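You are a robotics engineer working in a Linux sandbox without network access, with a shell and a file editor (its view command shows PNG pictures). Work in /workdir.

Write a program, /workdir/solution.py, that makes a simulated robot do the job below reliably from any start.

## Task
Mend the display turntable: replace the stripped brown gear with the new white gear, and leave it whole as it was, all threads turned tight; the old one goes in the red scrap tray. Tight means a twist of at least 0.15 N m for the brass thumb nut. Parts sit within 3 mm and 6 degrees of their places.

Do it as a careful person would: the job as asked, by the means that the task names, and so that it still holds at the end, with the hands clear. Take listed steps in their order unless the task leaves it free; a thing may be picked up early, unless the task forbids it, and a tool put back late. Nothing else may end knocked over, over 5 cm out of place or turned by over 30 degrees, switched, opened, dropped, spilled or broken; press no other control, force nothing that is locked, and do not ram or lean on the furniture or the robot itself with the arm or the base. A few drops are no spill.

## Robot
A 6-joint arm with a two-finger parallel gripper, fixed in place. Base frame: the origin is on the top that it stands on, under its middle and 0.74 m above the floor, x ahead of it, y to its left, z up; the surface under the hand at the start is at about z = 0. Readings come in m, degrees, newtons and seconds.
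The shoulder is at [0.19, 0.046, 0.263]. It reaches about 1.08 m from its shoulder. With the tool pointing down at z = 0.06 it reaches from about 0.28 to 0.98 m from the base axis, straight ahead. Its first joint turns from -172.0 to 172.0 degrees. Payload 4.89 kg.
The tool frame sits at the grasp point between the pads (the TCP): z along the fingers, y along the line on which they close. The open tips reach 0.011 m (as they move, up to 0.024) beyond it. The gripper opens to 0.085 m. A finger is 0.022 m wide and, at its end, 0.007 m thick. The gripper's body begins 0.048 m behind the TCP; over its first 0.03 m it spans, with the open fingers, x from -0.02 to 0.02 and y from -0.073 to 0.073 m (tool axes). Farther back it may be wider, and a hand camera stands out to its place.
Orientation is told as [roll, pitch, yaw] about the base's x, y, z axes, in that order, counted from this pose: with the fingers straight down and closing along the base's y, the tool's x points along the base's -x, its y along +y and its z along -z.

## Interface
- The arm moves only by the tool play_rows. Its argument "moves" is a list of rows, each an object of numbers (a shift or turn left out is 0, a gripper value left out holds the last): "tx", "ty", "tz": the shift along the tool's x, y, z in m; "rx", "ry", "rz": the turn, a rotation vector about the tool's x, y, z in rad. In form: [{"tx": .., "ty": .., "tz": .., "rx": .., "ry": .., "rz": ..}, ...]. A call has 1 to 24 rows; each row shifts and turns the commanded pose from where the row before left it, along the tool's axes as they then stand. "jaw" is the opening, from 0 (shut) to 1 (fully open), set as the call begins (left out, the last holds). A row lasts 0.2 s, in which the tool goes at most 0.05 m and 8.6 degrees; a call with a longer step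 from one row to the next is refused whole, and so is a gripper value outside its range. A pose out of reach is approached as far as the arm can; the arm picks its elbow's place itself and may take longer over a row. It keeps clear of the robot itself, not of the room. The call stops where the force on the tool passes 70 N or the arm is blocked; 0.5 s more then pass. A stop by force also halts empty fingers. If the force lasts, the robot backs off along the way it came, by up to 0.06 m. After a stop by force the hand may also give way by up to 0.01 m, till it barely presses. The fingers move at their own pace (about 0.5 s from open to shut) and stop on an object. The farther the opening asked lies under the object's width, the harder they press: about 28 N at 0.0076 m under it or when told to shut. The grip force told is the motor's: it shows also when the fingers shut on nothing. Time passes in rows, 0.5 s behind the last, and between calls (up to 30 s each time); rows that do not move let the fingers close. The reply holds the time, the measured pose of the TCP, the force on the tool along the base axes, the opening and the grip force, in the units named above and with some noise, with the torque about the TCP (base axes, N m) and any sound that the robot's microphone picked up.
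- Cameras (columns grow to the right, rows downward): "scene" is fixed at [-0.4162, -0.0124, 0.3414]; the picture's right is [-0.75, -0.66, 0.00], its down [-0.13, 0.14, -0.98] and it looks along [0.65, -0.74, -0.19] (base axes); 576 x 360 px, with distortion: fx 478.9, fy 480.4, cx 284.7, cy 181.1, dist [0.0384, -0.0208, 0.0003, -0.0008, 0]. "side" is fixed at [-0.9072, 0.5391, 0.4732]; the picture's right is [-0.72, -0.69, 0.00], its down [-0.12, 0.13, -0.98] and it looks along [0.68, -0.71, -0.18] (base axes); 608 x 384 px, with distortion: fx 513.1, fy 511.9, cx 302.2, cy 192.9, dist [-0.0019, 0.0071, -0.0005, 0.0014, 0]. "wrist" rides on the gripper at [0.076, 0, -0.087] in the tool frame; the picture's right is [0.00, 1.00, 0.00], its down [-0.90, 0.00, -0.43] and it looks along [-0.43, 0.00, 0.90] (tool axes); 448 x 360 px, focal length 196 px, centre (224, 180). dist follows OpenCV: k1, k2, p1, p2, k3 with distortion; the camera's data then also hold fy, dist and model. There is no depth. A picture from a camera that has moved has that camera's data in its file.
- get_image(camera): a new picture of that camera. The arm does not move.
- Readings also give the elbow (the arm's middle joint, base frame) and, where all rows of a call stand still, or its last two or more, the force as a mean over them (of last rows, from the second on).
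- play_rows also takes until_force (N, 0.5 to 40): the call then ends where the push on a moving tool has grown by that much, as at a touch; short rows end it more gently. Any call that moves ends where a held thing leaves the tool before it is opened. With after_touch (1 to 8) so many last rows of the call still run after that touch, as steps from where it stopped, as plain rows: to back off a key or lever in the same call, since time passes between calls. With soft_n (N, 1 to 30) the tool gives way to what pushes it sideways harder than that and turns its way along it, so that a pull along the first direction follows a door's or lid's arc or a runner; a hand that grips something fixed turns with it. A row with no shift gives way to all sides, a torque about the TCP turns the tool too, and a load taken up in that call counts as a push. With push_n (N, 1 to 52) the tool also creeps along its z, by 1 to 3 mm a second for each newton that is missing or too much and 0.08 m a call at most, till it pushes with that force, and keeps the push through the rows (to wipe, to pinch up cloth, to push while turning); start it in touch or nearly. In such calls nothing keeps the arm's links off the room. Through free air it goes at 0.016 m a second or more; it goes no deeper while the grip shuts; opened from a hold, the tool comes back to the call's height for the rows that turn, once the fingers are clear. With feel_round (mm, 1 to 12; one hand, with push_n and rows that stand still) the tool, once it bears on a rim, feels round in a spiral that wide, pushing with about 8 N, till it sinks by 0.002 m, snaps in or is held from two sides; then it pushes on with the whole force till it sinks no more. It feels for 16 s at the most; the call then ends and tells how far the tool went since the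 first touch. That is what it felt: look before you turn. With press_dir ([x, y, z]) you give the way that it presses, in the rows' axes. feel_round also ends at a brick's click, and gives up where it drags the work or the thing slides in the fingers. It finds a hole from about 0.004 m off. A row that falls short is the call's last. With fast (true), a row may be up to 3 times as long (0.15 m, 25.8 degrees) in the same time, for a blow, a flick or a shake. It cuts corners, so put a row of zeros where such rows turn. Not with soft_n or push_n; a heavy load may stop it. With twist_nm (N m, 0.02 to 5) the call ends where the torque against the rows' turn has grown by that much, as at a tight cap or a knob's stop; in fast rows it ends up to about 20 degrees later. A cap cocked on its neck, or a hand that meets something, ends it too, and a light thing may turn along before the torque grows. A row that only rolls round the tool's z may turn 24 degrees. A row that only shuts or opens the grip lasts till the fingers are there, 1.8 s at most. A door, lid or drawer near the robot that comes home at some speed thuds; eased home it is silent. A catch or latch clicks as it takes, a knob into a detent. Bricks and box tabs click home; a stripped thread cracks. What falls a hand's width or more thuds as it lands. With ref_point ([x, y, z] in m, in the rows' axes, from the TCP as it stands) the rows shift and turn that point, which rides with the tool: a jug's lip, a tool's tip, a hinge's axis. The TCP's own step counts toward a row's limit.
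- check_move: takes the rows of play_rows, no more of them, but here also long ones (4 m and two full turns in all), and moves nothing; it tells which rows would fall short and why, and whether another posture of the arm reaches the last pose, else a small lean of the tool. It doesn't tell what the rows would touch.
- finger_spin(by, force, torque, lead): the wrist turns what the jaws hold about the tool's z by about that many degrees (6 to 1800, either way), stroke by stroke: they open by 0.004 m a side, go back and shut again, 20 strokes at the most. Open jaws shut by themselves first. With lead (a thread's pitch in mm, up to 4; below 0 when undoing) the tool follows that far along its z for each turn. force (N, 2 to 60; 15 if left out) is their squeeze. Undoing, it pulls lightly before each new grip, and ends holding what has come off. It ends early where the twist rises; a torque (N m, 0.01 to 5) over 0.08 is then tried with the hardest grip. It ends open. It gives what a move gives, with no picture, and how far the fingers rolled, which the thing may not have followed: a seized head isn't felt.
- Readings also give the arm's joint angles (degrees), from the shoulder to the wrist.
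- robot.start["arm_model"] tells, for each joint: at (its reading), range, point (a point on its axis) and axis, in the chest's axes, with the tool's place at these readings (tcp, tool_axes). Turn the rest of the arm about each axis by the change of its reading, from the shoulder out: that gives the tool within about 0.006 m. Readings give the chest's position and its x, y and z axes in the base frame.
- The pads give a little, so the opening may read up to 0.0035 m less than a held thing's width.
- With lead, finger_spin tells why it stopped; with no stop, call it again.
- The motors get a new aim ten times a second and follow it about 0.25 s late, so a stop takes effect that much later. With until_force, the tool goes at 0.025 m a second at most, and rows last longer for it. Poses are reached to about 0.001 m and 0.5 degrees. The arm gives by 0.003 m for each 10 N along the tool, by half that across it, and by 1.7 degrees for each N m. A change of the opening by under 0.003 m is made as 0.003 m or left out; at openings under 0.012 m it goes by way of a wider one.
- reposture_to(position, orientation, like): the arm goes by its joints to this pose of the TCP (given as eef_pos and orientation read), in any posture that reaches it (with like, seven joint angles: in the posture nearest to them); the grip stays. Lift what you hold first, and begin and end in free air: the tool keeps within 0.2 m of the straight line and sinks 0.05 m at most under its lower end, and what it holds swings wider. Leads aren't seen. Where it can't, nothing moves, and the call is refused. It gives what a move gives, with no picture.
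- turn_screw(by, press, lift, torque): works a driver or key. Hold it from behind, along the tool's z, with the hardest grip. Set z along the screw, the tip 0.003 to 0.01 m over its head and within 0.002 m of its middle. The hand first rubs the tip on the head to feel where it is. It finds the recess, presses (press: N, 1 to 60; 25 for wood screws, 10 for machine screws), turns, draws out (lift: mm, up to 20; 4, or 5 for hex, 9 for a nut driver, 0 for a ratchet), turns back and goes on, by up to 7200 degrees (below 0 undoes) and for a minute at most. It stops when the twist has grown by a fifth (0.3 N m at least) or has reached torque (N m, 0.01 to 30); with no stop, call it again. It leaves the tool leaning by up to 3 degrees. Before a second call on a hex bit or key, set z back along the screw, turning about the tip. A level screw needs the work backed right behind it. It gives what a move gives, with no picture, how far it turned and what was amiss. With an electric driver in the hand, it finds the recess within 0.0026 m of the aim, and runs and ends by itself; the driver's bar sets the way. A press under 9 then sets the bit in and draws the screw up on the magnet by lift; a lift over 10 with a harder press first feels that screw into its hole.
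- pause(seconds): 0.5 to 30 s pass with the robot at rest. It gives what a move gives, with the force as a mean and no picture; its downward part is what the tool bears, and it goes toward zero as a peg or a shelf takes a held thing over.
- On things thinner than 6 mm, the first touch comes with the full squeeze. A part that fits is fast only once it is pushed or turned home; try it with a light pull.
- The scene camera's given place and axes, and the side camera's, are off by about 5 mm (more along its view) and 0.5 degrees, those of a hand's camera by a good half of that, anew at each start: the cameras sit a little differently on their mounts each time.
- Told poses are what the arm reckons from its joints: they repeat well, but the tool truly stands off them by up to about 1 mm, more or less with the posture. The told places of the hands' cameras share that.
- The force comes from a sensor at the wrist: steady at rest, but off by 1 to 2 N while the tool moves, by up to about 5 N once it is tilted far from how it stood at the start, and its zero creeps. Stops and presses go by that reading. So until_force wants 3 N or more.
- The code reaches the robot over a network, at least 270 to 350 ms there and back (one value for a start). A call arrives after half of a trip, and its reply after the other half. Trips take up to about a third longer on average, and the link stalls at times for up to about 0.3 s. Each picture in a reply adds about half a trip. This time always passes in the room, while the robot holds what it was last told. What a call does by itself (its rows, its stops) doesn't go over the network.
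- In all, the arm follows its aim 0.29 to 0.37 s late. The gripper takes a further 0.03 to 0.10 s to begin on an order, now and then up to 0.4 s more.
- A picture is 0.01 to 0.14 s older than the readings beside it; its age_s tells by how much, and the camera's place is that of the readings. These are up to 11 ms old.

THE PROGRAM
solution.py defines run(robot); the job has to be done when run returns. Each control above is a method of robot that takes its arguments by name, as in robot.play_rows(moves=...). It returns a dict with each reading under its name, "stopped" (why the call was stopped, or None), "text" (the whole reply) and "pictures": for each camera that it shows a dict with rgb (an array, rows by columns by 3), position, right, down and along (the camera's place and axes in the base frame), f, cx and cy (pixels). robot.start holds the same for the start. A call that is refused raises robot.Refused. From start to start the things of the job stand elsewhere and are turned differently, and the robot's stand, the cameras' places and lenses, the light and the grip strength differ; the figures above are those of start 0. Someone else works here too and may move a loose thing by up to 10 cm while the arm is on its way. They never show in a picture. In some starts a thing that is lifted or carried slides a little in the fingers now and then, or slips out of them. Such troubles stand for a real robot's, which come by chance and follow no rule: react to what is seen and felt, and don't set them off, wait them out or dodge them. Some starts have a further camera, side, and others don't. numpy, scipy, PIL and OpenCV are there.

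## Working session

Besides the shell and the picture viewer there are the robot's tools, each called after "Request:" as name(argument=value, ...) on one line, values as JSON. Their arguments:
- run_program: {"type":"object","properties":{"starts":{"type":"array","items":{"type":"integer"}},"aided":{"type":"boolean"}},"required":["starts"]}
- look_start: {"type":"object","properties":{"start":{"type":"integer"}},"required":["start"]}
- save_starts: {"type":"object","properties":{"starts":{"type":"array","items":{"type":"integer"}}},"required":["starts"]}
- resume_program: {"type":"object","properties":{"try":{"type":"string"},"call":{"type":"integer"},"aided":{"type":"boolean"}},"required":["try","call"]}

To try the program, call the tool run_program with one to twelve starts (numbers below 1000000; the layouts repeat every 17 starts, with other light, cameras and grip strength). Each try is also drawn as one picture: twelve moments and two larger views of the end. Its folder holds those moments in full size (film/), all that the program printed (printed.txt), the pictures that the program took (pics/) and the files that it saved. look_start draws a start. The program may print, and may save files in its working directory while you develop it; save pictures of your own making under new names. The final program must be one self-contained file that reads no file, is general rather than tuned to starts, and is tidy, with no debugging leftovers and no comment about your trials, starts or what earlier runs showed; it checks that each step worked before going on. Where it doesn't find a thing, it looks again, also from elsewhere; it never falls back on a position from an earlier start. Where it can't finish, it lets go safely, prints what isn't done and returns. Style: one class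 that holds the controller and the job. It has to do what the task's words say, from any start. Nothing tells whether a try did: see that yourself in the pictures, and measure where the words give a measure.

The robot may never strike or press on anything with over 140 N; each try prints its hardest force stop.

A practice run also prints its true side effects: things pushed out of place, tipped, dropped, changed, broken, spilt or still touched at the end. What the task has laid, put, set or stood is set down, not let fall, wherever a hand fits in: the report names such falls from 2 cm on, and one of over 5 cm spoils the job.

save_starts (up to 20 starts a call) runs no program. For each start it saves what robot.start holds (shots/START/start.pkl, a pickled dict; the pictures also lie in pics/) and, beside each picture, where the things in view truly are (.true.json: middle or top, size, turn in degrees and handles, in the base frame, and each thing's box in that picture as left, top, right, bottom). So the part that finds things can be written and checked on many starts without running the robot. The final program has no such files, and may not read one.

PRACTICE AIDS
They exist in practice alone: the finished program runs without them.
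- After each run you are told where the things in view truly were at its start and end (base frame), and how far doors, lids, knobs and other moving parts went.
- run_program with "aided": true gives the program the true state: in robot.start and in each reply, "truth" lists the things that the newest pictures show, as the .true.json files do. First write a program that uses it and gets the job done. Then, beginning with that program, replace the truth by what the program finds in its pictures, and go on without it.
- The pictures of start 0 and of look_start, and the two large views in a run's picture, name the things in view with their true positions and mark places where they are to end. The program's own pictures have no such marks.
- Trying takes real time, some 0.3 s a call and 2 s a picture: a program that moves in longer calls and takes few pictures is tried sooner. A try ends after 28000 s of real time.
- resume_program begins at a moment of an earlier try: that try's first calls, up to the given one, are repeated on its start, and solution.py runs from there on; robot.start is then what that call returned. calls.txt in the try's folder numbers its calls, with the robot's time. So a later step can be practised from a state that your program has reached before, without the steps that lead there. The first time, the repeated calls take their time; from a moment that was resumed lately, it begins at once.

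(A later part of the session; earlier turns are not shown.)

```bash
cd /workdir && sed -n 1,420p core.py
```

```text
"""Mends the display turntable: the stripped brown gear is swapped for the new white one.

Lengths are in metres, angles in degrees. A pose is (x, y, z, yaw) of a part's bottom centre.
"""
from collections import namedtuple
from itertools import product

import cv2
import numpy as np
from scipy.ndimage import map_coordinates
from scipy.spatial.transform import Rotation

# An upright disc (radius r) or slab (half sides hx, hy) from z0 to z1. Its outline shows as a step
# in the colour cue, higher inside for sign 1 and spread over the width soft. Without a cue it only
# hides other outlines.
Solid = namedtuple("Solid", "x y z0 z1 r hx hy cue sign soft", defaults=(0, 0, 0, None, 1, 0))
# blob: the solid by which it is spotted. size: the radius that it takes up round each x of its spine.
# width: the opening when it is held. grip: x and z of the TCP on it. seat: its x and z on the
# turntable. entry: the z of its bottom where it meets the top of its pin. face: the opening at which
# the finger tips can bear on it from above, and the z at which they do. tilts: the ways in which it
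# may come to lie after a fall, besides upright.
Part = namedtuple("Part", "solids blob size width grip seat entry face tilts spine", defaults=(None,) * 6 + ((0,),))

SPINDLE, PIN, STUD, PINION = -0.016, 0.0345, 0.0738, (0.0348, 0.0284, 0.0285)
BASE = [Solid(0, 0, 0.0285, 0.0285, hx=0.0916, hy=0.0607, cue="light"),
        Solid(0.0348, 0.0284, 0.0285, 0.0285, 0.0141, cue="light", sign=-1),
        *[Solid(x, y, 0.0295, 0.0295, 0.0027, cue="light", sign=-1)
          for x in (-0.0836, 0.0836) for y in (-0.0528, 0.0528)],
        *[Solid(x, 0, 0.0285, 0.072, 0.005) for x in (-STUD, STUD)],
        Solid(SPINDLE, 0, 0.029, 0.037, 0.034), Solid(SPINDLE, 0, 0.037, 0.078, 0.011),
        Solid(SPINDLE, 0, 0.078, 0.107, 0.004), Solid(PIN, 0, 0.029, 0.037, 0.02)]
NUT = Part([Solid(0, 0, 0, 0.005, 0.007), Solid(0, 0, 0.005, 0.014, 0.0121), Solid(0, 0, 0, 0, 0.003, sign=-1),
            Solid(0, 0, 0.014, 0.014, 0.0123, cue="shiny"), Solid(0, 0, 0.014, 0.014, 0.0031, cue="light", sign=-1)],
           Solid(0, 0, 0.01, 0.01, 0.0125, cue="shiny"),
           0.013, 0.0248, (0, 0.026), None, 0.072, (0, 0.014), (45, 90, 180))
GEAR = Part([Solid(0, 0, 0, 0.008, 0.018, soft=0.004), Solid(0, 0, 0.008, 0.021, 0.0073),
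             Solid(0, 0, 0, 0, 0.003, sign=-1), Solid(0, 0, 0.008, 0.008, 0.0175, cue="pale", soft=0.004),
             Solid(0, 0, 0.021, 0.021, 0.003, cue="light", sign=-1)],
            Solid(0, 0, 0.01, 0.01, 0.0175, cue="white"),
            0.02, 0.0155, (0, 0.0335), (PIN, 0.029), 0.06, (0.022, 0.008), (90, 132, 180))
PARTS = {
    "cap": Part([Solid(0, 0, 0, 0.0147, 0.0101), Solid(0, 0, 0.0173, 0.0173, 0.0083),
                 Solid(0, 0, 0, 0, 0.0042, sign=-1), Solid(0, 0, 0.016, 0.016, 0.0093, cue="pale", soft=0.002)],
                Solid(0, 0, 0.014, 0.014, 0.009, cue="white"),
                0.01, 0.0193, (0, 0.0255), (SPINDLE, 0.097), 0.107, (0, 0.017), (87, 180)),
    "platter": Part([Solid(0, 0, 0, 0.005, 0.0645), Solid(0, 0, 0.006, 0.018, 0.0157),
                     Solid(0, 0, 0.006, 0.006, 0.0617, cue="light", sign=-1),
                     Solid(0, 0, 0.018, 0.018, 0.0157, cue="light")],
                    Solid(0, 0, 0.006, 0.006, 0.0617, cue="dark"),
                    0.065, 0.031, (0, 0.031), (SPINDLE, 0.078), 0.107, (0.043, 0.006), (12, 28)),
    "near nut": NUT._replace(seat=(-STUD, 0.059)),
    "far nut": NUT._replace(seat=(STUD, 0.059)),
    "bridge": Part([Solid(0, 0, 0.004, 0.008, hx=0.0882, hy=0.019, cue="red"),
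                    *[Solid(x, 0, 0.008, 0.008, r, cue="red", sign=-1)
                      for x, r in ((-STUD, 0.0036), (SPINDLE, 0.0118), (PIN, 0.0031), (STUD, 0.0036))],
                    Solid(0.05, 0, 0.008, 0.02, hx=0.006, hy=0.006)],
                   Solid(0, 0, 0.007, 0.007, hx=0.088, hy=0.019, cue="red"),
                   0.025, 0.0382, (0.01, 0.024), (0, 0.051), 0.078, (0, 0.008), (12,), (-0.07, 0, 0.07)),
    "brown gear": GEAR._replace(blob=GEAR.blob._replace(cue="brown")),
    "white gear": GEAR,
    "turntable": Part(BASE, Solid(0, 0, 0.04, 0.04, hx=0.1, hy=0.07, cue="white"), 0.12),
    "scrap tray": Part([Solid(0, 0, 0.022, 0.022, hx=0.065, hy=0.065, cue="red")],
                       Solid(0, 0, 0.015, 0.015, hx=0.062, hy=0.062, cue="red"), 0.09),
}
TRAY_FLOOR = 0.004
PITCH = 0.001                             # of the thumb nuts' thread
TIGHT = 0.22                              # N m, safely over the 0.15 asked for
CARRY, LOOKOUT = 0.155, 0.37              # TCP heights that clear the turntable, and all on the table
EASY_REACH, FULL_REACH = 0.86, 1.06       # from the base axis
SMALL = 0.025                             # parts under this size may tumble any way when they fall
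ARM_OFFSET = 0.19                         # of the tool from the plane in which the first joint faces
CELL, CELLS = 0.005, 520                  # the map of bare table, centred on the robot
DOWN = np.diag([-1.0, 1.0, -1.0])         # the tool's axes at yaw 0
UP, UPRIGHT = np.array([0.0, 0.0, 1.0]), np.zeros(3)
BACK, SLANT = 35, 55                      # how far the tool may lean at the table: camera down, and camera up
WOOD = np.array([1.18, 1.0, 0.77])        # the table's hue in white light
BLURS, HEADINGS = (0.7, 1.2, 2.0, 3.2), 12   # of the contour maps: in pixels, and round a half turn
BULK = np.array([(0, 0.07, -0.045), (0, -0.07, -0.045), (0.07, 0, -0.07), (0.1, 0, -0.07), (-0.04, 0, -0.08),
                 *[(x, y, z) for x in (-0.04, 0.04) for y in (-0.05, 0.05) for z in (-0.17, -0.27)]])  # hand and wrist
MOUNT_SPREAD = np.array([0.002, 0.002, 0.006, 0.006, 0.006, 0.006])


def spin(yaw):
    return Rotation.from_euler("z", yaw, degrees=True).as_matrix()


def toward(heading, angle):
    """The lean, a rotation vector, that tips what is upright toward a heading."""
    return angle * spin(heading)[:, 1]


def attitude(yaw, lean):
    return Rotation.from_rotvec(lean, degrees=True).as_matrix() @ spin(yaw)


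def place(pose, points):
    """Points given in a part's frame, in the robot's base frame."""
    return np.asarray(points, float) @ spin(pose[3]).T + pose[:3]


def wrap(angle):
    return (angle + 180) % 360 - 180


def apart(a, b):
    return np.linalg.norm(np.asarray(a)[..., :2] - np.asarray(b)[..., :2], axis=-1)


def tip(opening):
    """How far the finger tips reach beyond the TCP."""
    return 0.025 - 1.8 * opening ** 2


def inside(solid, xy):
    """How far points lie inside a solid's footprint (negative outside)."""
    d = np.abs(xy - [solid.x, solid.y]) - [solid.hx, solid.hy]
    return solid.r - np.linalg.norm(np.maximum(d, 0), axis=-1) - np.minimum(d.max(-1), 0)


def outline(solid):
    """Points round a solid's footprint, and the outward normal at each."""
    if solid.r:
        turns = np.linspace(0, 2 * np.pi, max(16, int(solid.r * 3000)), endpoint=False)
        normals = np.c_[np.cos(turns), np.sin(turns)]
        return solid.r * normals + [solid.x, solid.y], normals
    half, points, normals = np.array([solid.hx, solid.hy]), [], []
    for normal in np.array([(1.0, 0), (-1, 0), (0, 1), (0, -1)]):
        along = np.abs(normal[::-1]) * half
        shares = np.linspace(-0.88, 0.88, int(150 * along.sum() ** 0.5))
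        points.append(normal * half + shares[:, None] * along)
        normals.append(np.tile(normal, (len(shares), 1)))
    return np.vstack(points) + [solid.x, solid.y], np.vstack(normals)


def shape(name):
    """The solids that make up a part's body and its holes."""
    return [s for s in PARTS[name].solids if not s.cue or s.sign < 0 or s.z1 > s.z0]


def belly(name):
    """A part's widest solid."""
    return max(shape(name), key=lambda solid: solid.r + solid.hx)


def lowest(name, axes):
    """The height of a turned part's lowest point over its bottom centre."""
    return min((np.c_[xy, np.full(len(xy), z)] @ axes[2]).min()
               for s in shape(name) for xy in outline(s)[:1] for z in (s.z0, s.z1))


def wire_frame(name, eye):
    """A part's edges that show from a point in its frame; per row a point, its tangent, length and softness."""
    rows = []
    for s in shape(name):
        xy, normals = outline(s)
        length = (2 * np.pi * s.r + 4 * (s.hx + s.hy)) / len(xy)
        rows += [(*p, z, -n[1], n[0], 0, length, s.soft) for p, n in zip(xy, normals) for z in {s.z0, s.z1}]
        away = eye[:2] - (s.x, s.y)
        if 0 < s.r < np.linalg.norm(away):
            for turn in np.arctan2(away[1], away[0]) + np.array([-1, 1]) * np.arccos(s.r / np.linalg.norm(away)):
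                rows += [(s.x + s.r * np.cos(turn), s.y + s.r * np.sin(turn), z, 0, 0, 1, 0.002, s.soft)
                         for z in np.arange(s.z0 + 0.001, s.z1, 0.002)]
    rows = np.array(rows)
    rays = rows[:, :3] + (eye - rows[:, :3]) / np.linalg.norm(eye) * np.geomspace(0.001, 0.024, 8)[:, None, None]
    hidden = [(inside(s, rays[..., :2]) > 1e-4) & (s.z0 < rays[..., 2]) & (rays[..., 2] < s.z1) for s in shape(name)]
    return rows[~np.any(hidden, (0, 1))]


def white_balance(rgb):
    """The gains that give the table its true hue; it is the warmest of the large pale things in the picture."""
    pixels = rgb[(rgb[..., 1] > 60) & (rgb[..., 0] < 245)]
    hues = pixels / (pixels[:, 1:2] + 1)
    hues = hues[(np.abs(hues - WOOD) < (0.45, 0.1, 0.3)).all(1)]
    if len(hues) < 2000:
        return np.ones(3)
    warmth = hues[:, 0] / hues[:, 2]
    return WOOD / np.median(hues[np.abs(warmth / np.percentile(warmth, 75) - 1) < 0.15], axis=0)


def contours(view):
    """How much each pixel speaks for an edge through it, of whatever colours, by blur and heading."""
    maps = []
    for blur in BLURS:
        image = cv2.GaussianBlur(np.log(view["rgb"].astype(np.float32) + 12), (0, 0), blur)
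        gx, gy = (cv2.Sobel(image, -1, *order, scale=blur / 8) for order in ((1, 0), (0, 1)))
        normals = [spin(180 * i / HEADINGS)[:2, 0].astype(np.float32) for i in range(HEADINGS)]
        slopes = np.array([np.linalg.norm(gx * x + gy * y, axis=-1) for x, y in normals])
        beside = np.array([sum(cv2.warpAffine(slope, np.c_[np.eye(2), side * blur * normal], slope.shape[::-1])
                               for side in (-2, 2)) for slope, normal in zip(slopes, normals)])
        across = np.maximum(slopes - np.roll(slopes, HEADINGS // 2, 0), 0)
        maps.append((np.clip(2 - beside / (slopes + 1e-4), 0, 1) * across / (across + 0.04) - 0.25) * view["free"])
    return np.array(maps)


def box(half, low, high, step):
    """A grid of shifts: half to either side, and from low to high."""
    across = np.arange(-half, half + step / 2, step)
    return np.stack(np.meshgrid(across, across, np.arange(low, high + step / 2, step)), -1).reshape(-1, 3)


class Mender:
    """The controller and the job. A step that fails raises RuntimeError, and is tried again."""

    def __init__(self, robot):
        self.robot = robot
        self.mount = np.zeros(6)   # the hand camera's shift and turn on its mount
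        self.gain = None           # white balance
        self.bare = np.zeros((CELLS, CELLS), np.uint8)
        self.base = None           # the turntable's pose
        self.fitted = ["brown gear", "bridge", "far nut", "near nut", "platter", "cap"]
        self.loose = {}            # the pose at which each loose thing was last seen
        self.held = None
        self.tried = []            # the grips tried on fallen parts: TCP and yaw
        self.lean = UPRIGHT        # of the tool, as last asked for
        self.read(robot.start)
        self.take_measured_as_aim()

    # ---- moving ----

    def read(self, reply):
        self.reply = reply
        self.pos = np.array(reply["eef_pos"])
        self.axes = Rotation.from_euler("xyz", reply["orientation"], degrees=True).as_matrix() @ DOWN
        self.opening = reply["opening"]

    def take_measured_as_aim(self):
        joints, yaw = self.reply["joint angles"], self.reply["orientation"][2]
        self.aim, self.aim_axes = self.pos, self.axes
        self.yaw = joints[0] - joints[-1] + wrap(yaw - joints[0] + joints[-1])

    @staticmethod
    def facing(point):
        """The yaw at which the wrist is in the middle of its range over a point."""
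        return np.degrees(np.arctan2(point[1], point[0]) - np.arcsin(ARM_OFFSET / max(np.hypot(*point[:2]), 0.3)))

    def unwrap(self, yaw, point):
        return self.facing(point) + wrap(yaw - self.facing(point))

    def rows(self, start, axes, to, goal_axes, count):
        """Equal rows from one pose to another."""
        turn = Rotation.from_matrix(axes.T @ goal_axes).as_rotvec() / count
        shifts = [(axes @ Rotation.from_rotvec(i * turn).as_matrix()).T @ (to - start) / count for i in range(count)]
        return [dict(zip(("tx", "ty", "tz", "rx", "ry", "rz"), map(float, (*shift, *turn)))) for shift in shifts]

    def play(self, rows, **how):
        """Plays rows and gives why they stopped early, if they did."""
        for first in range(0, len(rows), 24):
            self.read(self.robot.play_rows(moves=rows[first:first + 24], **how))
            if self.reply["stopped"] or "out of reach" in self.reply["text"]:
                break
        if self.held and (self.opening < PARTS[self.held].width - 0.005 or "left the tool" in self.reply["text"]):
            name = self.held
            self.astray(name, self.in_hand())
            self.take_measured_as_aim()
            raise RuntimeError(f"the {name} slipped out of the fingers")
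        return self.reply["stopped"]

    def move(self, to, yaw=None, lean=None, step=0.04, trust=0.25, must=True, **how):
        """Moves in a straight line, keeping yaw and lean unless given; gives whether until_force stopped it.

        Rows start from the commanded pose, which is tracked and drawn toward the measured one by trust.
        """
        to, yaw = np.array(to, float), self.yaw if yaw is None else yaw
        lean = self.lean if lean is None else lean
        if abs(yaw - self.yaw) > 120:
            self.move((self.aim + to) / 2, (self.yaw + yaw) / 2, UPRIGHT, step, trust, must, **how)
        start, goal_axes, self.lean = self.aim, attitude(yaw, lean) @ DOWN, lean
        angle = np.degrees(Rotation.from_matrix(self.aim_axes.T @ goal_axes).magnitude())
        count = int(max(np.linalg.norm(to - start) / step, angle / 8)) + 1
        stopped = self.play(self.rows(start, self.aim_axes, to, goal_axes, count), **how)
        self.aim, self.aim_axes, self.yaw = to, goal_axes, yaw
        if stopped and "as much as was asked" in stopped:
            self.aim = start + (to - start) * ((self.pos - start) @ (to - start)) / ((to - start) @ (to - start))
            return True
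        if not stopped and np.linalg.norm(self.pos - to) > 0.006 and "out of reach" not in self.reply["text"]:
            self.play([{}] * 2)   # lets a swing die down
            if np.linalg.norm(self.reply["wrist_force"]) > 9:
                stopped = "it met something"
                self.play(self.rows(to, goal_axes, self.pos, goal_axes, 3))
        if stopped or np.linalg.norm(self.pos - to) > 0.006:
            self.take_measured_as_aim()
            if must or stopped and "reach" not in stopped:
                raise RuntimeError(f"the arm did not get to {to.round(3)}: {stopped or 'it fell short'}")
        else:
            error = Rotation.from_matrix(goal_axes.T @ self.axes).as_rotvec()
            self.aim = to + trust * (self.pos - to)
            self.aim_axes = goal_axes @ Rotation.from_rotvec(trust * error).as_matrix()
        return False

    def level(self, z, **how):
        """Moves straight up or down."""
        return self.move((*self.aim[:2], z), **{"trust": 0, **how})

    def feel(self, z, force=4.0, step=0.002, **how):
        """Moves up or down until something is touched; gives whether it was."""
        return self.level(z, step=step, until_force=force, **how)

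    def overhead(self, point):
        """The place at carrying height from which a point is come at; for a far one it lies nearer the robot."""
        excess = max(np.hypot(*point[:2]) - EASY_REACH, 0)
        return np.append(point[:2], CARRY) - excess * spin(self.facing(point))[:, 0]

    def rise(self, **how):
        self.move(self.overhead(self.aim), trust=0, **how)

    def travel(self, to, yaw, z=CARRY, lean=UPRIGHT, must=True):
        """Goes over a point at height z, rising clear of the turntable first."""
        if self.aim[2] < CARRY - 0.01:
            self.rise(must=must)
        if self.reply["joint angles"][0] < -105 and apart(to, self.aim) > 0.15:   # swing clear of the stand's post
            self.move(spin(10) @ self.aim, must=False)
        self.move((*to[:2], max(z, CARRY)), yaw, lean, must=must)
        if z < CARRY:
            self.move((*to[:2], z), must=must)

    def jaws(self, opening):
        return self.play([{}], jaw=min(opening / 0.085, 1.0))

    def reaches(self, points, yaw, lean=UPRIGHT):
        """Whether the tool can be moved to the points, one after the other."""
        poses = [(self.aim, self.aim_axes)] + [(np.array(point), attitude(yaw, lean) @ DOWN) for point in points]
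        if abs(yaw - self.yaw) > 120:
            poses.insert(1, ((self.aim + points[0]) / 2, spin((self.yaw + yaw) / 2) @ DOWN))
        rows = [self.rows(*start, *to, 1)[0] for start, to in zip(poses, poses[1:])]
        return "short by" not in self.robot.check_move(moves=rows)["text"]

    # ---- seeing ----

    def look(self):
        return self.develop(self.robot.get_image(camera="wrist")["pictures"]["wrist"])

    def develop(self, picture):
        """A view: the picture's camera and colour cues, and the pixels that the hand leaves free."""
        rgb = picture["rgb"].astype(np.float32)
        if self.gain is None:
            self.gain = white_balance(rgb)
        r, g, b = cv2.split(cv2.GaussianBlur(rgb * self.gain.astype(np.float32), (0, 0), 0.6))
        light = (r + g + b) / 3
        white = np.minimum((b - 0.62 * r) / 0.38, (r - 0.6 * b) / 0.4)
        brass = 1.6 * g - 0.5 * r - 1.3 * b
        beige, warm = (r < 1.4 * g) & (b > 0.55 * g) & (b < 0.86 * g) & (g > 25), r > 1.07 * g
        glare = (rgb[..., 0] > 245) & (rgb[..., 1] < 250)   # red is the first to clip
        view = dict(picture, light=light, white=white, pale=(light + white) / 2, red=r - 2 * g + b,
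                    brass=brass, shiny=np.maximum(brass, 3 * (g - 0.85 * r - np.maximum(b - r, 0))),
                    brown=np.minimum(3 * np.minimum(r - b - 0.5 * g, 1.9 * g - r), 5 * (r - 1.22 * g)),
                    dark=white * np.clip((170 - light) / 60, 0, 1),
                    wood=beige & warm, foreign=~(beige & (warm | glare)),
                    blue=b - r > 0.35 * light, free=np.ones(light.shape, np.float32))
        inner, end = self.opening / 2, tip(self.opening)
        for side in (-1, 1):
            pad = [(x, side * y, z) for x in (-0.011, 0.011) for y in (inner, inner + 0.008)
                   for z in (end, end - 0.038)]
            joint = [(x, side * y, end - z) for x in (-0.012, 0.012) for y in (inner + 0.002, inner + 0.02)
                     for z in (0.034, 0.05)]
            body = [(x, side * y, -0.055) for x in (-0.018, 0.018) for y in (-0.01, 0.068)]
            for corners in (pad, pad[1::2] + joint, joint + body[1::2], body):
                self.blank(view, np.array(corners) @ self.axes.T + self.pos)
        view["free"][297:] = 0
        return view

    def blank(self, view, corners):
        hull = cv2.convexHull(self.project(view, corners).round().astype(np.int32))
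        cv2.fillConvexPoly(view["free"], hull, 0)
        cv2.polylines(view["free"], [hull], True, 0, 3)

    def past_held(self, view):
        """The view without the pixels that the held part may hide."""
        view = dict(view, free=view["free"].copy())
        for solid in PARTS[self.held].solids if self.held else []:
            xy, normals = outline(solid._replace(r=solid.r + 0.004))
            self.blank(view, place(self.in_hand(), [(*p, z) for p in xy for z in (solid.z0 - 0.003, solid.z1)]))
        return view

    def camera(self, view):
        axes = np.array([view["right"], view["down"], view["along"]]).T
        return view["position"] + axes @ self.mount[:3], axes @ Rotation.from_rotvec(self.mount[3:]).as_matrix()

    def project(self, view, points):
        eye, axes = self.camera(view)
        q = (points - eye) @ axes
        return view["f"] * q[..., :2] / np.maximum(q[..., 2:], 1e-3) + (view["cx"] - 0.5, view["cy"] - 0.5)

    @staticmethod
    def sample(image, pixels):
        return map_coordinates(image, [pixels[..., 1], pixels[..., 0]], order=1)

    def edges(self, view, solids, pose, reach):
        """Seeks the solids' visible outlines within reach pixels of where the pose puts them.

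        Gives a row per outline point: the point, its pixel as found, the edge's normal (shorter where
        it is soft), how clear it is, the side to which glare shifts it and its share of the solid.
        """
        eye = (self.camera(view)[0] - pose[:3]) @ spin(pose[3])
        offsets = np.arange(-reach - 0.25, reach + 0.3, 0.25)
        rows = [np.zeros((0, 10))]
        for solid in (s for s in solids if s.cue):
            xy, normals = outline(solid)
            z = np.where(((eye[:2] - xy) * normals).sum(1) > 0, solid.z0, solid.z1)
            points = np.c_[xy, z]
            pixels = self.project(view, place(pose, points))
            seen = self.sample(view["free"], pixels) > 0.99
            for other in solids:
                if other is not solid and other.z1 > max(other.z0, solid.z0 + 0.002):
                    rise = (np.linspace(other.z0, other.z1, 6)[:, None] - z) / (eye[2] - z)
                    seen &= ~((rise > 0) & (inside(other, xy + rise[..., None] * (eye[:2] - xy)) > -0.002)).any(0)
            if not seen.any():
                continue
            points, normals, pixels = points[seen], normals[seen], pixels[seen]
            ahead = points + 0.001 * np.c_[-normals[:, 1], normals[:, 0], np.zeros(len(points))]
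            along = self.project(view, place(pose, ahead)) - pixels
            scale = np.linalg.norm(along, axis=1)[:, None]
            across = along[:, ::-1] * (-1, 1) / scale
            soft = np.maximum(1.5, 1000 * solid.soft * scale)
            lines = np.array([(pixels + share * soft * along / scale)[:, None] + offsets[:, None] * across[:, None]
                              for share in np.linspace(-0.6, 0.6, 5)])
            inner, outer = (self.sample(view[solid.cue], lines + (side * soft * across)[:, None]).mean(0)
                            for side in (-0.5, 0.5))
            step = solid.sign * (inner - outer) / (self.sample(view["light"], lines[2]).mean(1)[:, None] + 20)
            peaks = (step[:, 1:-1] >= step[:, :-2]) & (step[:, 1:-1] >= step[:, 2:])
            best = (peaks * step[:, 1:-1] * np.exp(-0.5 * (offsets[1:-1] / reach) ** 2)).argmax(1)
```

```bash
cd /workdir && sed -n 420,830p core.py
```

```text
            best = (peaks * step[:, 1:-1] * np.exp(-0.5 * (offsets[1:-1] / reach) ** 2)).argmax(1)
            each = np.arange(len(points))
            before, top, after = (step[each, best + i] for i in range(3))
            bend = np.minimum(before - 2 * top + after, -1e-6)
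            shift = offsets[best + 1] + 0.125 * np.clip((before - after) / bend, -1, 1)
            weight = np.minimum(top / 0.3, 1) * (top > 0.06) * peaks[each, best]
            extras = np.full((len(points), 2), (solid.sign * (solid.cue != "red"), 1 / len(xy)))
            rows.append(np.c_[points, pixels + shift[:, None] * across, across * 1.5 / soft, weight, extras])
        return np.vstack(rows)

    def fit(self, solids, pose, views, free=(0, 1, 3), reaches=(6, 3, 1.5, 1.5), calibrate=False):
        """Fits the free members of a pose, and if asked the camera's mount, to the outlines in the views.

        Gives the pose and the share of the outlines that was found in place.
        """
        pose, free = np.array(pose, float), list(free)
        start, spread = pose[free], np.array([0.05, 0.05, 0.05, 50])[free]

        def misses(x, found):
            pose[free] = start + x[:len(free)] * spread
            if calibrate:
                self.mount = x[-6:] * MOUNT_SPREAD
            glare = 0.3 * x[len(free)]
            return np.concatenate([((self.project(view, place(pose, e[:, :3])) - e[:, 3:5]) * e[:, 5:7]).sum(1)
                                   + glare * e[:, 8] for view, e in zip(views, found)])

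        x = np.append(np.zeros(len(free) + 1), self.mount / MOUNT_SPREAD if calibrate else [])
        unit = np.eye(len(x))
        for reach in reaches:
            found = [self.edges(view, solids, pose, reach) for view in views]
            clear = np.concatenate([e[:, 7] for e in found])
            if np.count_nonzero(clear) < 8:
                return pose, 0.0
            slopes = np.array([misses(x + d, found) - misses(x - d, found) for d in 0.005 * unit]) / 0.01
            miss = misses(x, found)
            for scale in np.array([1, 0.5, 0.3, 0.2, 0.2]) * reach:
                weighted = slopes * clear ** 2 / (1 + (miss / scale) ** 2)
                x = x - np.linalg.solve(weighted @ slopes.T + unit, weighted @ miss + x)
                miss = misses(x, found)
        shares = np.concatenate([e[:, 9] for e in found])
        return pose, float(np.average((clear > 0) & (np.abs(miss) < 0.8), weights=shares))

    def solids(self, name):
        """A part's solids; for the turntable, with those of the parts that are on it."""
        solids = list(PARTS[name].solids)
        for other in self.fitted if name == "turntable" else []:
            (x, z), plain = PARTS[other].seat, other in ("bridge", "platter")
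            solids += [s._replace(x=s.x + x, z0=s.z0 + z, z1=s.z1 + z, cue=s.cue if plain else None)
                       for s in PARTS[other].solids]
        return solids

    def from_above(self, view, images, corner, count, cell, z):
        """The images resampled on a level grid, indexed by x then y, and where the view covers it."""
        steps = np.arange(count) * cell
        grid = np.stack(np.broadcast_arrays(corner[0] + steps[:, None], corner[1] + steps, z), -1)
        pixels = self.project(view, grid).astype(np.float32)
        seen = cv2.remap(view["free"], pixels, None, cv2.INTER_NEAREST)
        return [seen * cv2.remap(i.astype(np.float32), pixels, None, cv2.INTER_LINEAR) for i in images], seen

    def spots(self, view, name, z=0.0):
        """Poses at height z, with scores, at which a patch of the part's colour and shape stands out."""
        blob = PARTS[name].blob
        eye = self.camera(view)[0]
        half = 1.4 * eye[2]
        cell = max(min(blob.r + blob.hy, 0.03) / 6, half / 250)
        corner, count = eye[:2] - half, int(2 * half / cell)
        on_grey = z > TRAY_FLOOR and blob.cue == "white"
        tint = np.clip(view[blob.cue] / (250 if on_grey else view["light"] + 20), 0, 0.6) / 0.6
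        ground = view["wood"] | view["blue"] | (view["red"] > 0.6 * view["light"]) | (z > TRAY_FLOOR)
        (tint, ground), seen = self.from_above(view, [tint, ground], corner, count, cell, z + blob.z0)
        gap = 0.004 + 0.05 * blob.z0 + 0.1 * blob.hy
        reach = int((blob.r + blob.hx + blob.hy / 2 + 3 * gap) / cell) + 1
        steps = np.arange(-reach, reach + 1) * cell
        grid = np.stack(np.broadcast_arrays(steps[:, None], steps), -1)

        def mean(image, kernel):
            return cv2.filter2D(image, -1, kernel / np.float32(kernel.sum()), borderType=cv2.BORDER_CONSTANT)

        yaws, scores = np.arange(0, 1 if blob.r else 90 if blob.hx == blob.hy else 180, 6), []
        for yaw in yaws:
            depth = inside(blob, grid @ spin(yaw)[:2, :2])
            band = (depth < -gap / 2) & (depth > -2.5 * gap)
            shown = np.maximum(mean(seen, band), 0.6)
            scores.append((mean(tint, depth > 0) - mean(tint, band) / shown) * mean(ground, band) / shown)
        score, turn = np.max(scores, 0), np.argmax(scores, 0)
        peaks = np.argwhere((score == cv2.dilate(score, np.ones((reach, reach)))) & (score > 0.2))
        peaks = peaks[np.hypot(*(corner + cell * peaks).T) < FULL_REACH]
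        return [(np.array([*(corner + cell * peak), z, yaws[turn[tuple(peak)]]]), float(score[tuple(peak)]))
                for peak in sorted(peaks, key=lambda peak: -score[tuple(peak)])[:6]]

    def recognise(self, view, name, near=None):
        """The pose of a loose thing in a view, or None. Of look-alikes it is the one nearest to near."""
        part, view = PARTS[name], self.past_held(view)
        others = [pose for other, pose in self.loose.items()
                  if PARTS[other].blob != part.blob and "scrap tray" not in (name, other)]
        eye, found = self.camera(view)[0], []
        for other in self.fitted:
            if PARTS[other].blob == part.blob:
                ray = place(self.seat(other), (0, 0, part.blob.z0)) - eye
                others.append(eye + ray * (part.blob.z0 - eye[2]) / ray[2])
        for spot, score in self.spots(view, name):
            if any(apart(spot, pose) < 0.015 for pose in others):
                continue
            if part.size < 0.03:
                ring = [(*xy, 0) for xy in outline(Solid(0, 0, 0, 0, part.size + 0.006))[0]]
                in_tray = self.sample(np.float32(view["blue"]), self.project(view, place(spot, ring))).mean() > 0.4
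                spot[2] = TRAY_FLOOR * in_tray
            starts = [spot, spot + (0, 0, 0, 180)] if len(part.spine) > 1 else [spot]
            if near is not None and apart(spot, near) < 0.015:
                starts.append(np.array([*near[:2], spot[2], near[3]]))
            for start in starts:
                pose, share = self.fit(self.solids(name), start, [view], (0, 1) if part.blob.r else (0, 1, 3))
                if share > 0.4 and score * share > 0.24:
                    found.append((score * share - (0 if near is None else apart(pose, near)), pose))
        return max(found, key=lambda f: f[0])[1] if found else None

    def fit_turntable(self, starts, view):
        """The best of the turntable's fits from several starting poses."""
        return max((self.fit(self.solids("turntable"), start, [view]) for start in starts), key=lambda f: f[1])

    def recognise_whole_turntable(self, view):
        """The turntable's pose in a view, found by its platter and the bridge's end that shows beside it."""
        platter, yaws = PARTS["platter"], np.arange(0, 360, 3)
        end = [(x - SPINDLE, y, 0.059) for x in (0.06, 0.07, 0.08, 0.085) for y in (-0.016, -0.013, 0.013, 0.016)]
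        for spot, score in self.spots(view, "platter", platter.seat[1]):
            spot, share = self.fit(platter.solids, spot, [view], (0, 1))
            if score < 0.4 or share < 0.4:
                continue
            ends = self.project(view, np.array([place((*spot[:2], 0, yaw), end) for yaw in yaws]))
            reddest = yaws[self.sample(view["red"] * view["free"], ends).sum(1).argmax()]
            starts = [np.append(place((*spot[:2], 0, yaw), (-SPINDLE, 0, 0)), yaw)
                      for yaw in reddest + np.arange(-16, 17, 8)]
            pose, share = self.fit_turntable(starts, view)
            if share > 0.55:
                return pose
        return None

    def match(self, name, views, feet, axes, blur):
        """Of the places in feet for a turned part, the one at which its edges match the views best.

        Gives the evidence in all and per length of edge, the place and the axes.
        """
        evidence, length, middle = 0, 0, feet.mean(0)
        for view in views:
            edges = wire_frame(name, (self.camera(view)[0] - middle) @ axes)
            points = edges[:, :3] @ axes.T
            along = (self.project(view, middle + points + 0.001 * edges[:, 3:6] @ axes.T)
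                     - self.project(view, middle + points))
            scale = np.linalg.norm(along, axis=1)
            lengths = 1000 * edges[:, 6] * scale / scale.max()
            blurs = np.maximum(blur, np.searchsorted(BLURS[:-1], 430 * edges[:, 7] * scale.max()))
            headings = np.round(np.arctan2(along[:, 0], -along[:, 1]) * HEADINGS / np.pi).astype(int) % HEADINGS
            corner = np.array(view["free"].shape[::-1]) - 1
            pixels = np.clip(self.project(view, feet[:, None] + points) + 0.5, 0, corner).astype(int)
            evidence += view["contours"][blurs, headings, pixels[..., 1], pixels[..., 0]] @ lengths
            length += lengths.sum()
        return evidence.max(), evidence.max() / length, feet[evidence.argmax()], axes

    def lookalikes(self, name):
        """Where other things are that might be taken for a part."""
        fixed = [PINION] + [(SPINDLE, 0, 0)] * ("gear" in name)
        fixed += [(PARTS[other].seat[0], 0, 0) for other in self.fitted if "nut" in other and name != "bridge"]
        loose = [pose[:3] for other, pose in self.loose.items() if other not in (name, "scrap tray")]
        return np.vstack([place(self.base, fixed), *loose])

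    def make_out(self, name, views, guesses, half, height, tilts):
        """How a part lies that is within half of one of the guesses, resting at most height over it.

        Gives the evidence per length of edge, the part's bottom centre and its axes.
        """
        part, found, others = PARTS[name], [], self.lookalikes(name)
        views = [dict(view, contours=contours(view)) for view in views]
        for tilt in (0, *tilts):
            headings = range(0, 360, 20 if part.size < SMALL else 45) if 0 < tilt < 180 else [0]
            matches = []
            for guess, heading, yaw in product(guesses, headings, [0] if part.blob.r else [0, 180]):
                axes = attitude(guess[3] + yaw, toward(heading, tilt))
                foot = guess[:3] - (*(part.blob.z0 * axes[:2, 2]), lowest(name, axes))
                feet = foot + box(half, -0.002, height, 0.002)
                feet = feet[apart(feet[:, None], others).min(1) > 0.01]
                if len(feet):
                    matches.append(self.match(name, views, feet, axes, 1))
            swings = (0, -7, 7) if 0 < tilt < 180 else [0] if part.blob.r else (0, -2, 2, -4, 4)
            for _, _, foot, axes in sorted(matches, key=lambda m: -m[0])[:3]:
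                for swing, nod in product(swings, (0, -5, 5) if 0 < tilt < 180 else [0]):
                    turned = spin(swing) @ attitude(0, nod * np.cross(UP, axes[:, 2])) @ axes
                    feet = foot + part.blob.z0 * (axes - turned)[:, 2] + box(0.0015, -0.002, 0.002, 0.0005)
                    found.append(self.match(name, views, feet, turned, 0))
        found = [m for m in found if self.has_colour(name, views, *m[2:])]
        return max(found, key=lambda m: m[0])[1:] if found else (0, None, None)

    def has_colour(self, name, views, foot, axes):
        """Whether most views show a part's colour where its belly would be."""
        solid, cue = belly(name), PARTS[name].blob.cue
        points = foot + np.array([(*(0.7 * xy), (solid.z0 + solid.z1) / 2) for xy in outline(solid)[0]]) @ axes.T
        tints = [self.sample(view[cue] / (view["light"] + 20), self.project(view, points)) for view in views]
        return np.median(np.median(tints, axis=1)) > 0.25

    # ---- finding things and room for them ----

    def lookout(self, point, turn):
        """A view from high over a point. It adds to the map of bare table."""
        self.travel(point, self.facing(point) + turn, LOOKOUT, must=False)
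        view = self.look()
        self.bare |= self.chart(view, "wood", 3) & (apart(self.cells(), view["position"]) < 0.55)
        return view

    def chart(self, view, cue, least):
        """The map's cells in which a view shows a cue, in patches at least so many cells wide."""
        (shown,), _ = self.from_above(view, [view[cue]], np.full(2, -CELL * CELLS / 2), CELLS, CELL, 0.0)
        return cv2.morphologyEx(np.uint8(shown > 0.6), cv2.MORPH_OPEN, np.ones((least, least))) > 0

    def lookouts(self, point):
        """Views from high over a point, and then from either side of it and from nearer the robot."""
        outward = np.array(point[:2]) / np.linalg.norm(point[:2])
        for shift in (0 * outward, outward[::-1] * (1, -1), outward[::-1] * (-1, 1), -outward):
            other = point[:2] + 0.15 * shift
            if self.reaches([(*other, LOOKOUT)], self.facing(other)):
                for turn in (90, 0, -90):
                    yield self.lookout(other, turn)

    @staticmethod
    def cells():
        steps = (np.arange(CELLS) - CELLS / 2) * CELL
        return np.stack(np.broadcast_arrays(steps[:, None], steps), -1)

    def off_turntable(self, points):
        """How far points lie outside the turntable's footprint."""
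        return -inside(PARTS["turntable"].blob, (points[..., :2] - self.base[:2]) @ spin(self.base[3])[:2, :2])

    def room(self, points, past_turntable=False):
        """The distance from points to the nearest thing on the table or to its edge."""
        bare = cv2.morphologyEx(self.bare | (self.off_turntable(self.cells()) < 0.04), cv2.MORPH_CLOSE, np.ones((3, 3)))
        index = np.clip(np.round(points[..., :2] / CELL + CELLS / 2).astype(int), 0, CELLS - 1)
        room = CELL * cv2.distanceTransform(bare, cv2.DIST_L2, 5)[index[..., 0], index[..., 1]]
        return room if past_turntable else np.minimum(room, self.off_turntable(points))

    def gaps(self, name, spine):
        """For each other loose thing, its gap to a part whose spine lies at the given points."""
        return [np.min([apart(spine, place(pose, (x, 0, 0))).min(0) for x in PARTS[other].spine], 0)
                - PARTS[name].size - PARTS[other].size for other, pose in self.loose.items() if other != name]

    def crowding(self, name, points, yaw, lean=UPRIGHT, width=None):
        """How much the hand, open for a part with its TCP at each of the points, comes too near to other things."""
        fingers = [(x, y * ((width or PARTS[name].width) / 2 + 0.01), 0.022) for x in (-0.008, 0.008) for y in (-1, 1)]
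        hand = np.asarray(points)[..., None, :] + np.vstack([fingers, BULK]) @ (attitude(yaw, lean) @ DOWN).T
        crowding = np.maximum(0.025 - self.room(hand, past_turntable=True), 0) * (hand[..., 2] < 0.26)
        for other, pose in {**self.loose, "turntable": self.base}.items():
            local = (hand - pose[:3]) @ spin(pose[3])
            for solid in self.solids(other) if other != name else []:
                depth = np.minimum(inside(solid, local[..., :2]) + 0.008, solid.z1 - local[..., 2])
                crowding = np.maximum(crowding, 20 * np.minimum(depth, 0.008))
        return crowding.sum(-1)

    def yaws(self, point, liked):
        """The yaws that the wrist allows over a point, the nearest to the liked one first."""
        return [yaw for yaw in sorted(liked + np.arange(-345, 346, 15), key=lambda yaw: abs(yaw - liked))
                if abs(yaw - self.facing(point)) < 150]

    def roomy_yaw(self, name, point, liked):
        """The yaw at which the hand has the most room at a point."""
        return min(self.yaws(point, liked), key=lambda yaw: round(self.crowding(name, point, yaw) / 0.01))

    def parking_spot(self, name, slant, taken):
        """A place near the turntable, with reach to spare and clear of the taken points too, and the yaw for it."""
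        part = PARTS[name]
        grid = self.cells()[::3, ::3].reshape(-1, 2)
        grid = grid[apart(grid, self.base) < 0.45]
        way = np.linspace(self.base[:2], grid, 6)[2:]
        yaws = [self.unwrap(self.base[3], self.base)]
        if slant or len(part.spine) > 1:
            yaws = self.facing(self.base) + np.array([0, 45, -45, 90, -90])
        costs = []
        for yaw in yaws:
            spine = grid + np.outer(part.spine, spin(yaw)[:2, 0])[:, None]
            lacks = [0.1 - self.room(grid), part.size + 0.04 - self.room(spine).min(0),
                     0.085 - self.room(way, past_turntable=True).min(0)]
            lacks += [0.04 - gap for gap in self.gaps(name, spine)]
            if len(taken):
                lacks.append(part.size + 0.04 - apart(spine[:, :, None], taken).min((0, 2)))
            for angle in (slant, -BACK) if slant else ():
                lacks.append(self.crowding(name, np.c_[grid, np.full(len(grid), 0.022)], yaw, toward(yaw, angle)))
            lacks, stretch = np.maximum(lacks, 0), np.maximum(np.hypot(*grid.T) + 0.05 - EASY_REACH, 0)
            costs.append(apart(grid, self.base) + (10 * lacks + 1000 * lacks ** 2).sum(0) + 3 * stretch)
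        costs = np.array(costs)
        for _ in range(120):
            which, cell = np.unravel_index(costs.argmin(), costs.shape)
            spot, yaw = grid[cell], yaws[which]
            round_it = [(*(spot + (0.03 if slant else 0.06) * spin(angle)[:2, 0]), 0.02) for angle in range(0, 360, 90)]
            if all(self.reaches([(*spot, CARRY), *round_it], yaw, toward(yaw, angle))
                   for angle in ((slant, -BACK) if slant else (0,))):
                return spot, yaw
            costs[which if slant else ..., apart(grid, spot) < 0.035] = np.inf
        raise RuntimeError(f"no room to lay the {name} down")

    def free_spot(self, name, slant=0):
        """A parking spot and its yaw, looked at from above in case something has been moved there."""
        part, taken = PARTS[name], np.zeros((0, 2))
        for _ in range(4):
            spot, yaw = self.parking_spot(name, slant, taken)
            pose = np.array([*spot, 0, yaw])
            self.travel(place(pose, (0 if self.held else -0.03, 0, 0)), yaw)
            things = self.cells()[self.chart(self.past_held(self.look()), "foreign", 2)]
            gaps = np.min([apart(things, place(pose, (x, 0, 0))) for x in part.spine], 0) - part.size
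            if (gaps > 0.015).all():
                break
            taken = np.vstack([taken, things[gaps < 0.1]])
        return spot, yaw

    def inspect(self, name, guess, z, yaw):
        """Looks down at where a loose thing is thought to be; gives its pose, or None."""
        self.travel(place((*guess[:3], yaw), (0.03 if name == "bridge" else 0.06, 0, 0)), yaw, z, must=False)
        return self.recognise(self.look(), name, guess)

    def find(self, name, z, yaw_over):
        """Finds a loose thing: where it was last seen, or else by a search from high up."""
        def guesses():
            if name in self.loose:
                yield self.loose[name]
            for view in self.lookouts(self.base):
                yield self.recognise(view, name, self.loose.get(name))

        for guess in guesses():
            pose = None if guess is None else self.inspect(name, guess, z, yaw_over(guess))
            if pose is not None:
                self.loose[name] = pose
                return pose
        raise RuntimeError(f"the {name} was not found")

    def views_round(self, name, point):
        """Three views of a place from different sides."""
        yaw, z, views = self.facing(point), CARRY, []
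        if PARTS[name].size < SMALL and point[2] < 0.03:
            z = 0.07 if point[2] < 0.003 and self.room(point) > 0.09 else 0.135
        self.jaws(0.085)
        self.travel(point, yaw + 90, z, must=False)
        for turn, ahead in ((90, 0.01), (0, 0.06), (-90, 0.01)):
            self.move(place((*point[:2], z, yaw + turn), (ahead, 0, 0)), yaw + turn, must=False)
            views.append(self.look())
        return views

    def leads(self, name):
        """Where to seek a fallen part, the likeliest first: guesses, how far round and over them, and the tilts."""
        part, last = PARTS[name], self.loose[name]
        tried = list(self.lookalikes(name))

        def on_table(view, least):
            for spot, score in self.spots(view, name):
                in_tray = "scrap tray" in self.loose and apart(spot, self.loose["scrap tray"]) < 0.08
                if in_tray and part.blob.cue == "red":
                    continue
                fresh = score > least and apart(tried, spot).min() > 0.012 and apart(spot, last) < 0.5
                likely = in_tray or apart(spot, last) < 0.08 or self.room(spot) > CELL
                if fresh and likely and self.off_turntable(spot) > 0:
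                    tried.append(spot[:3])
                    yield [spot], 0.008 if part.size < SMALL else 0.014, 0.006, part.tilts
                    self.jaws(0)

        if apart(last, self.seat(name)) < 0.05:
            yield [self.seat(name)], 0.002, part.entry - part.seat[1] + 0.002, ()
        self.jaws(0)
        self.travel(last, self.facing(last), 0.2, must=False)
        yield from on_table(self.look(), 0.4)
        for turn in (90, 0, -90):
            yield from on_table(self.lookout(self.base, turn), 0.4)
        if self.off_turntable(last) < 0.06 and part.size >= SMALL:
            shifts = product((-0.012, 0.012), (-0.012, 0.012), [0.004], [0] if part.blob.r else range(-16, 17, 8))
            yield [self.seat(name) + shift for shift in shifts], 0.012, 0.024, part.tilts
        elif self.off_turntable(last) < 0.06:
            yield self.perches("turntable", self.base), 0.012, 0.004, part.tilts
        if part.size < SMALL and "platter" in self.loose and apart(last, self.loose["platter"]) < 0.2:
            yield self.perches("platter", self.find("platter", CARRY, self.facing)), 0.012, 0.004, part.tilts
        self.jaws(0)
        for view in self.lookouts(self.base):
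            yield from on_table(view, 0.2)

    def perches(self, name, pose):
        """Places all over a large thing on which a small one may have come to rest."""
        tops = [solid for solid in self.solids(name) if solid.sign > 0 and solid.r + solid.hx > SMALL]
        return [np.append(place(pose, (*xy, top.z1)), 0) for xy in box(0.084, 0, 0, 0.024)[:, :2]
                for top in tops if inside(top, xy) > -0.008]

    def trace(self, name):
        """Searches for a fallen part on its pin, the table and the turntable; gives its bottom centre and axes."""
        best = (0, None, None)
        for guesses, *scope in self.leads(name):
            views = self.views_round(name, np.mean(guesses, 0))
            best = max(best, self.make_out(name, views, guesses, *scope), key=lambda m: m[0])
            if best[0] > 0.075:
                break
        if best[0] < 0.02:
            raise RuntimeError(f"the {name} was not found")
        return best[1:]

    def survey(self):
        """Finds the turntable, maps the table round it and calibrates the hand camera on it."""
        scene = self.robot.start["pictures"]["scene"]
        middle = scene["position"] + np.array(scene["along"]) * (0.15 - scene["position"][2]) / scene["along"][2]
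        middle = middle[:2] * min(1, 0.65 / np.linalg.norm(middle[:2]))
        self.mount, self.gain = np.zeros(6), None
        self.jaws(0)
        self.level(LOOKOUT, must=False)
        self.travel(middle, self.yaw, LOOKOUT, must=False)
        for view in self.lookouts(middle):
            if (guess := self.recognise_whole_turntable(view)) is not None:
                break
        else:
            raise RuntimeError("the turntable was not found")
        self.base, views = guess, [self.lookout(guess, turn) for turn in (90, 0, -90)]
        close = []
        self.jaws(0.085)
```

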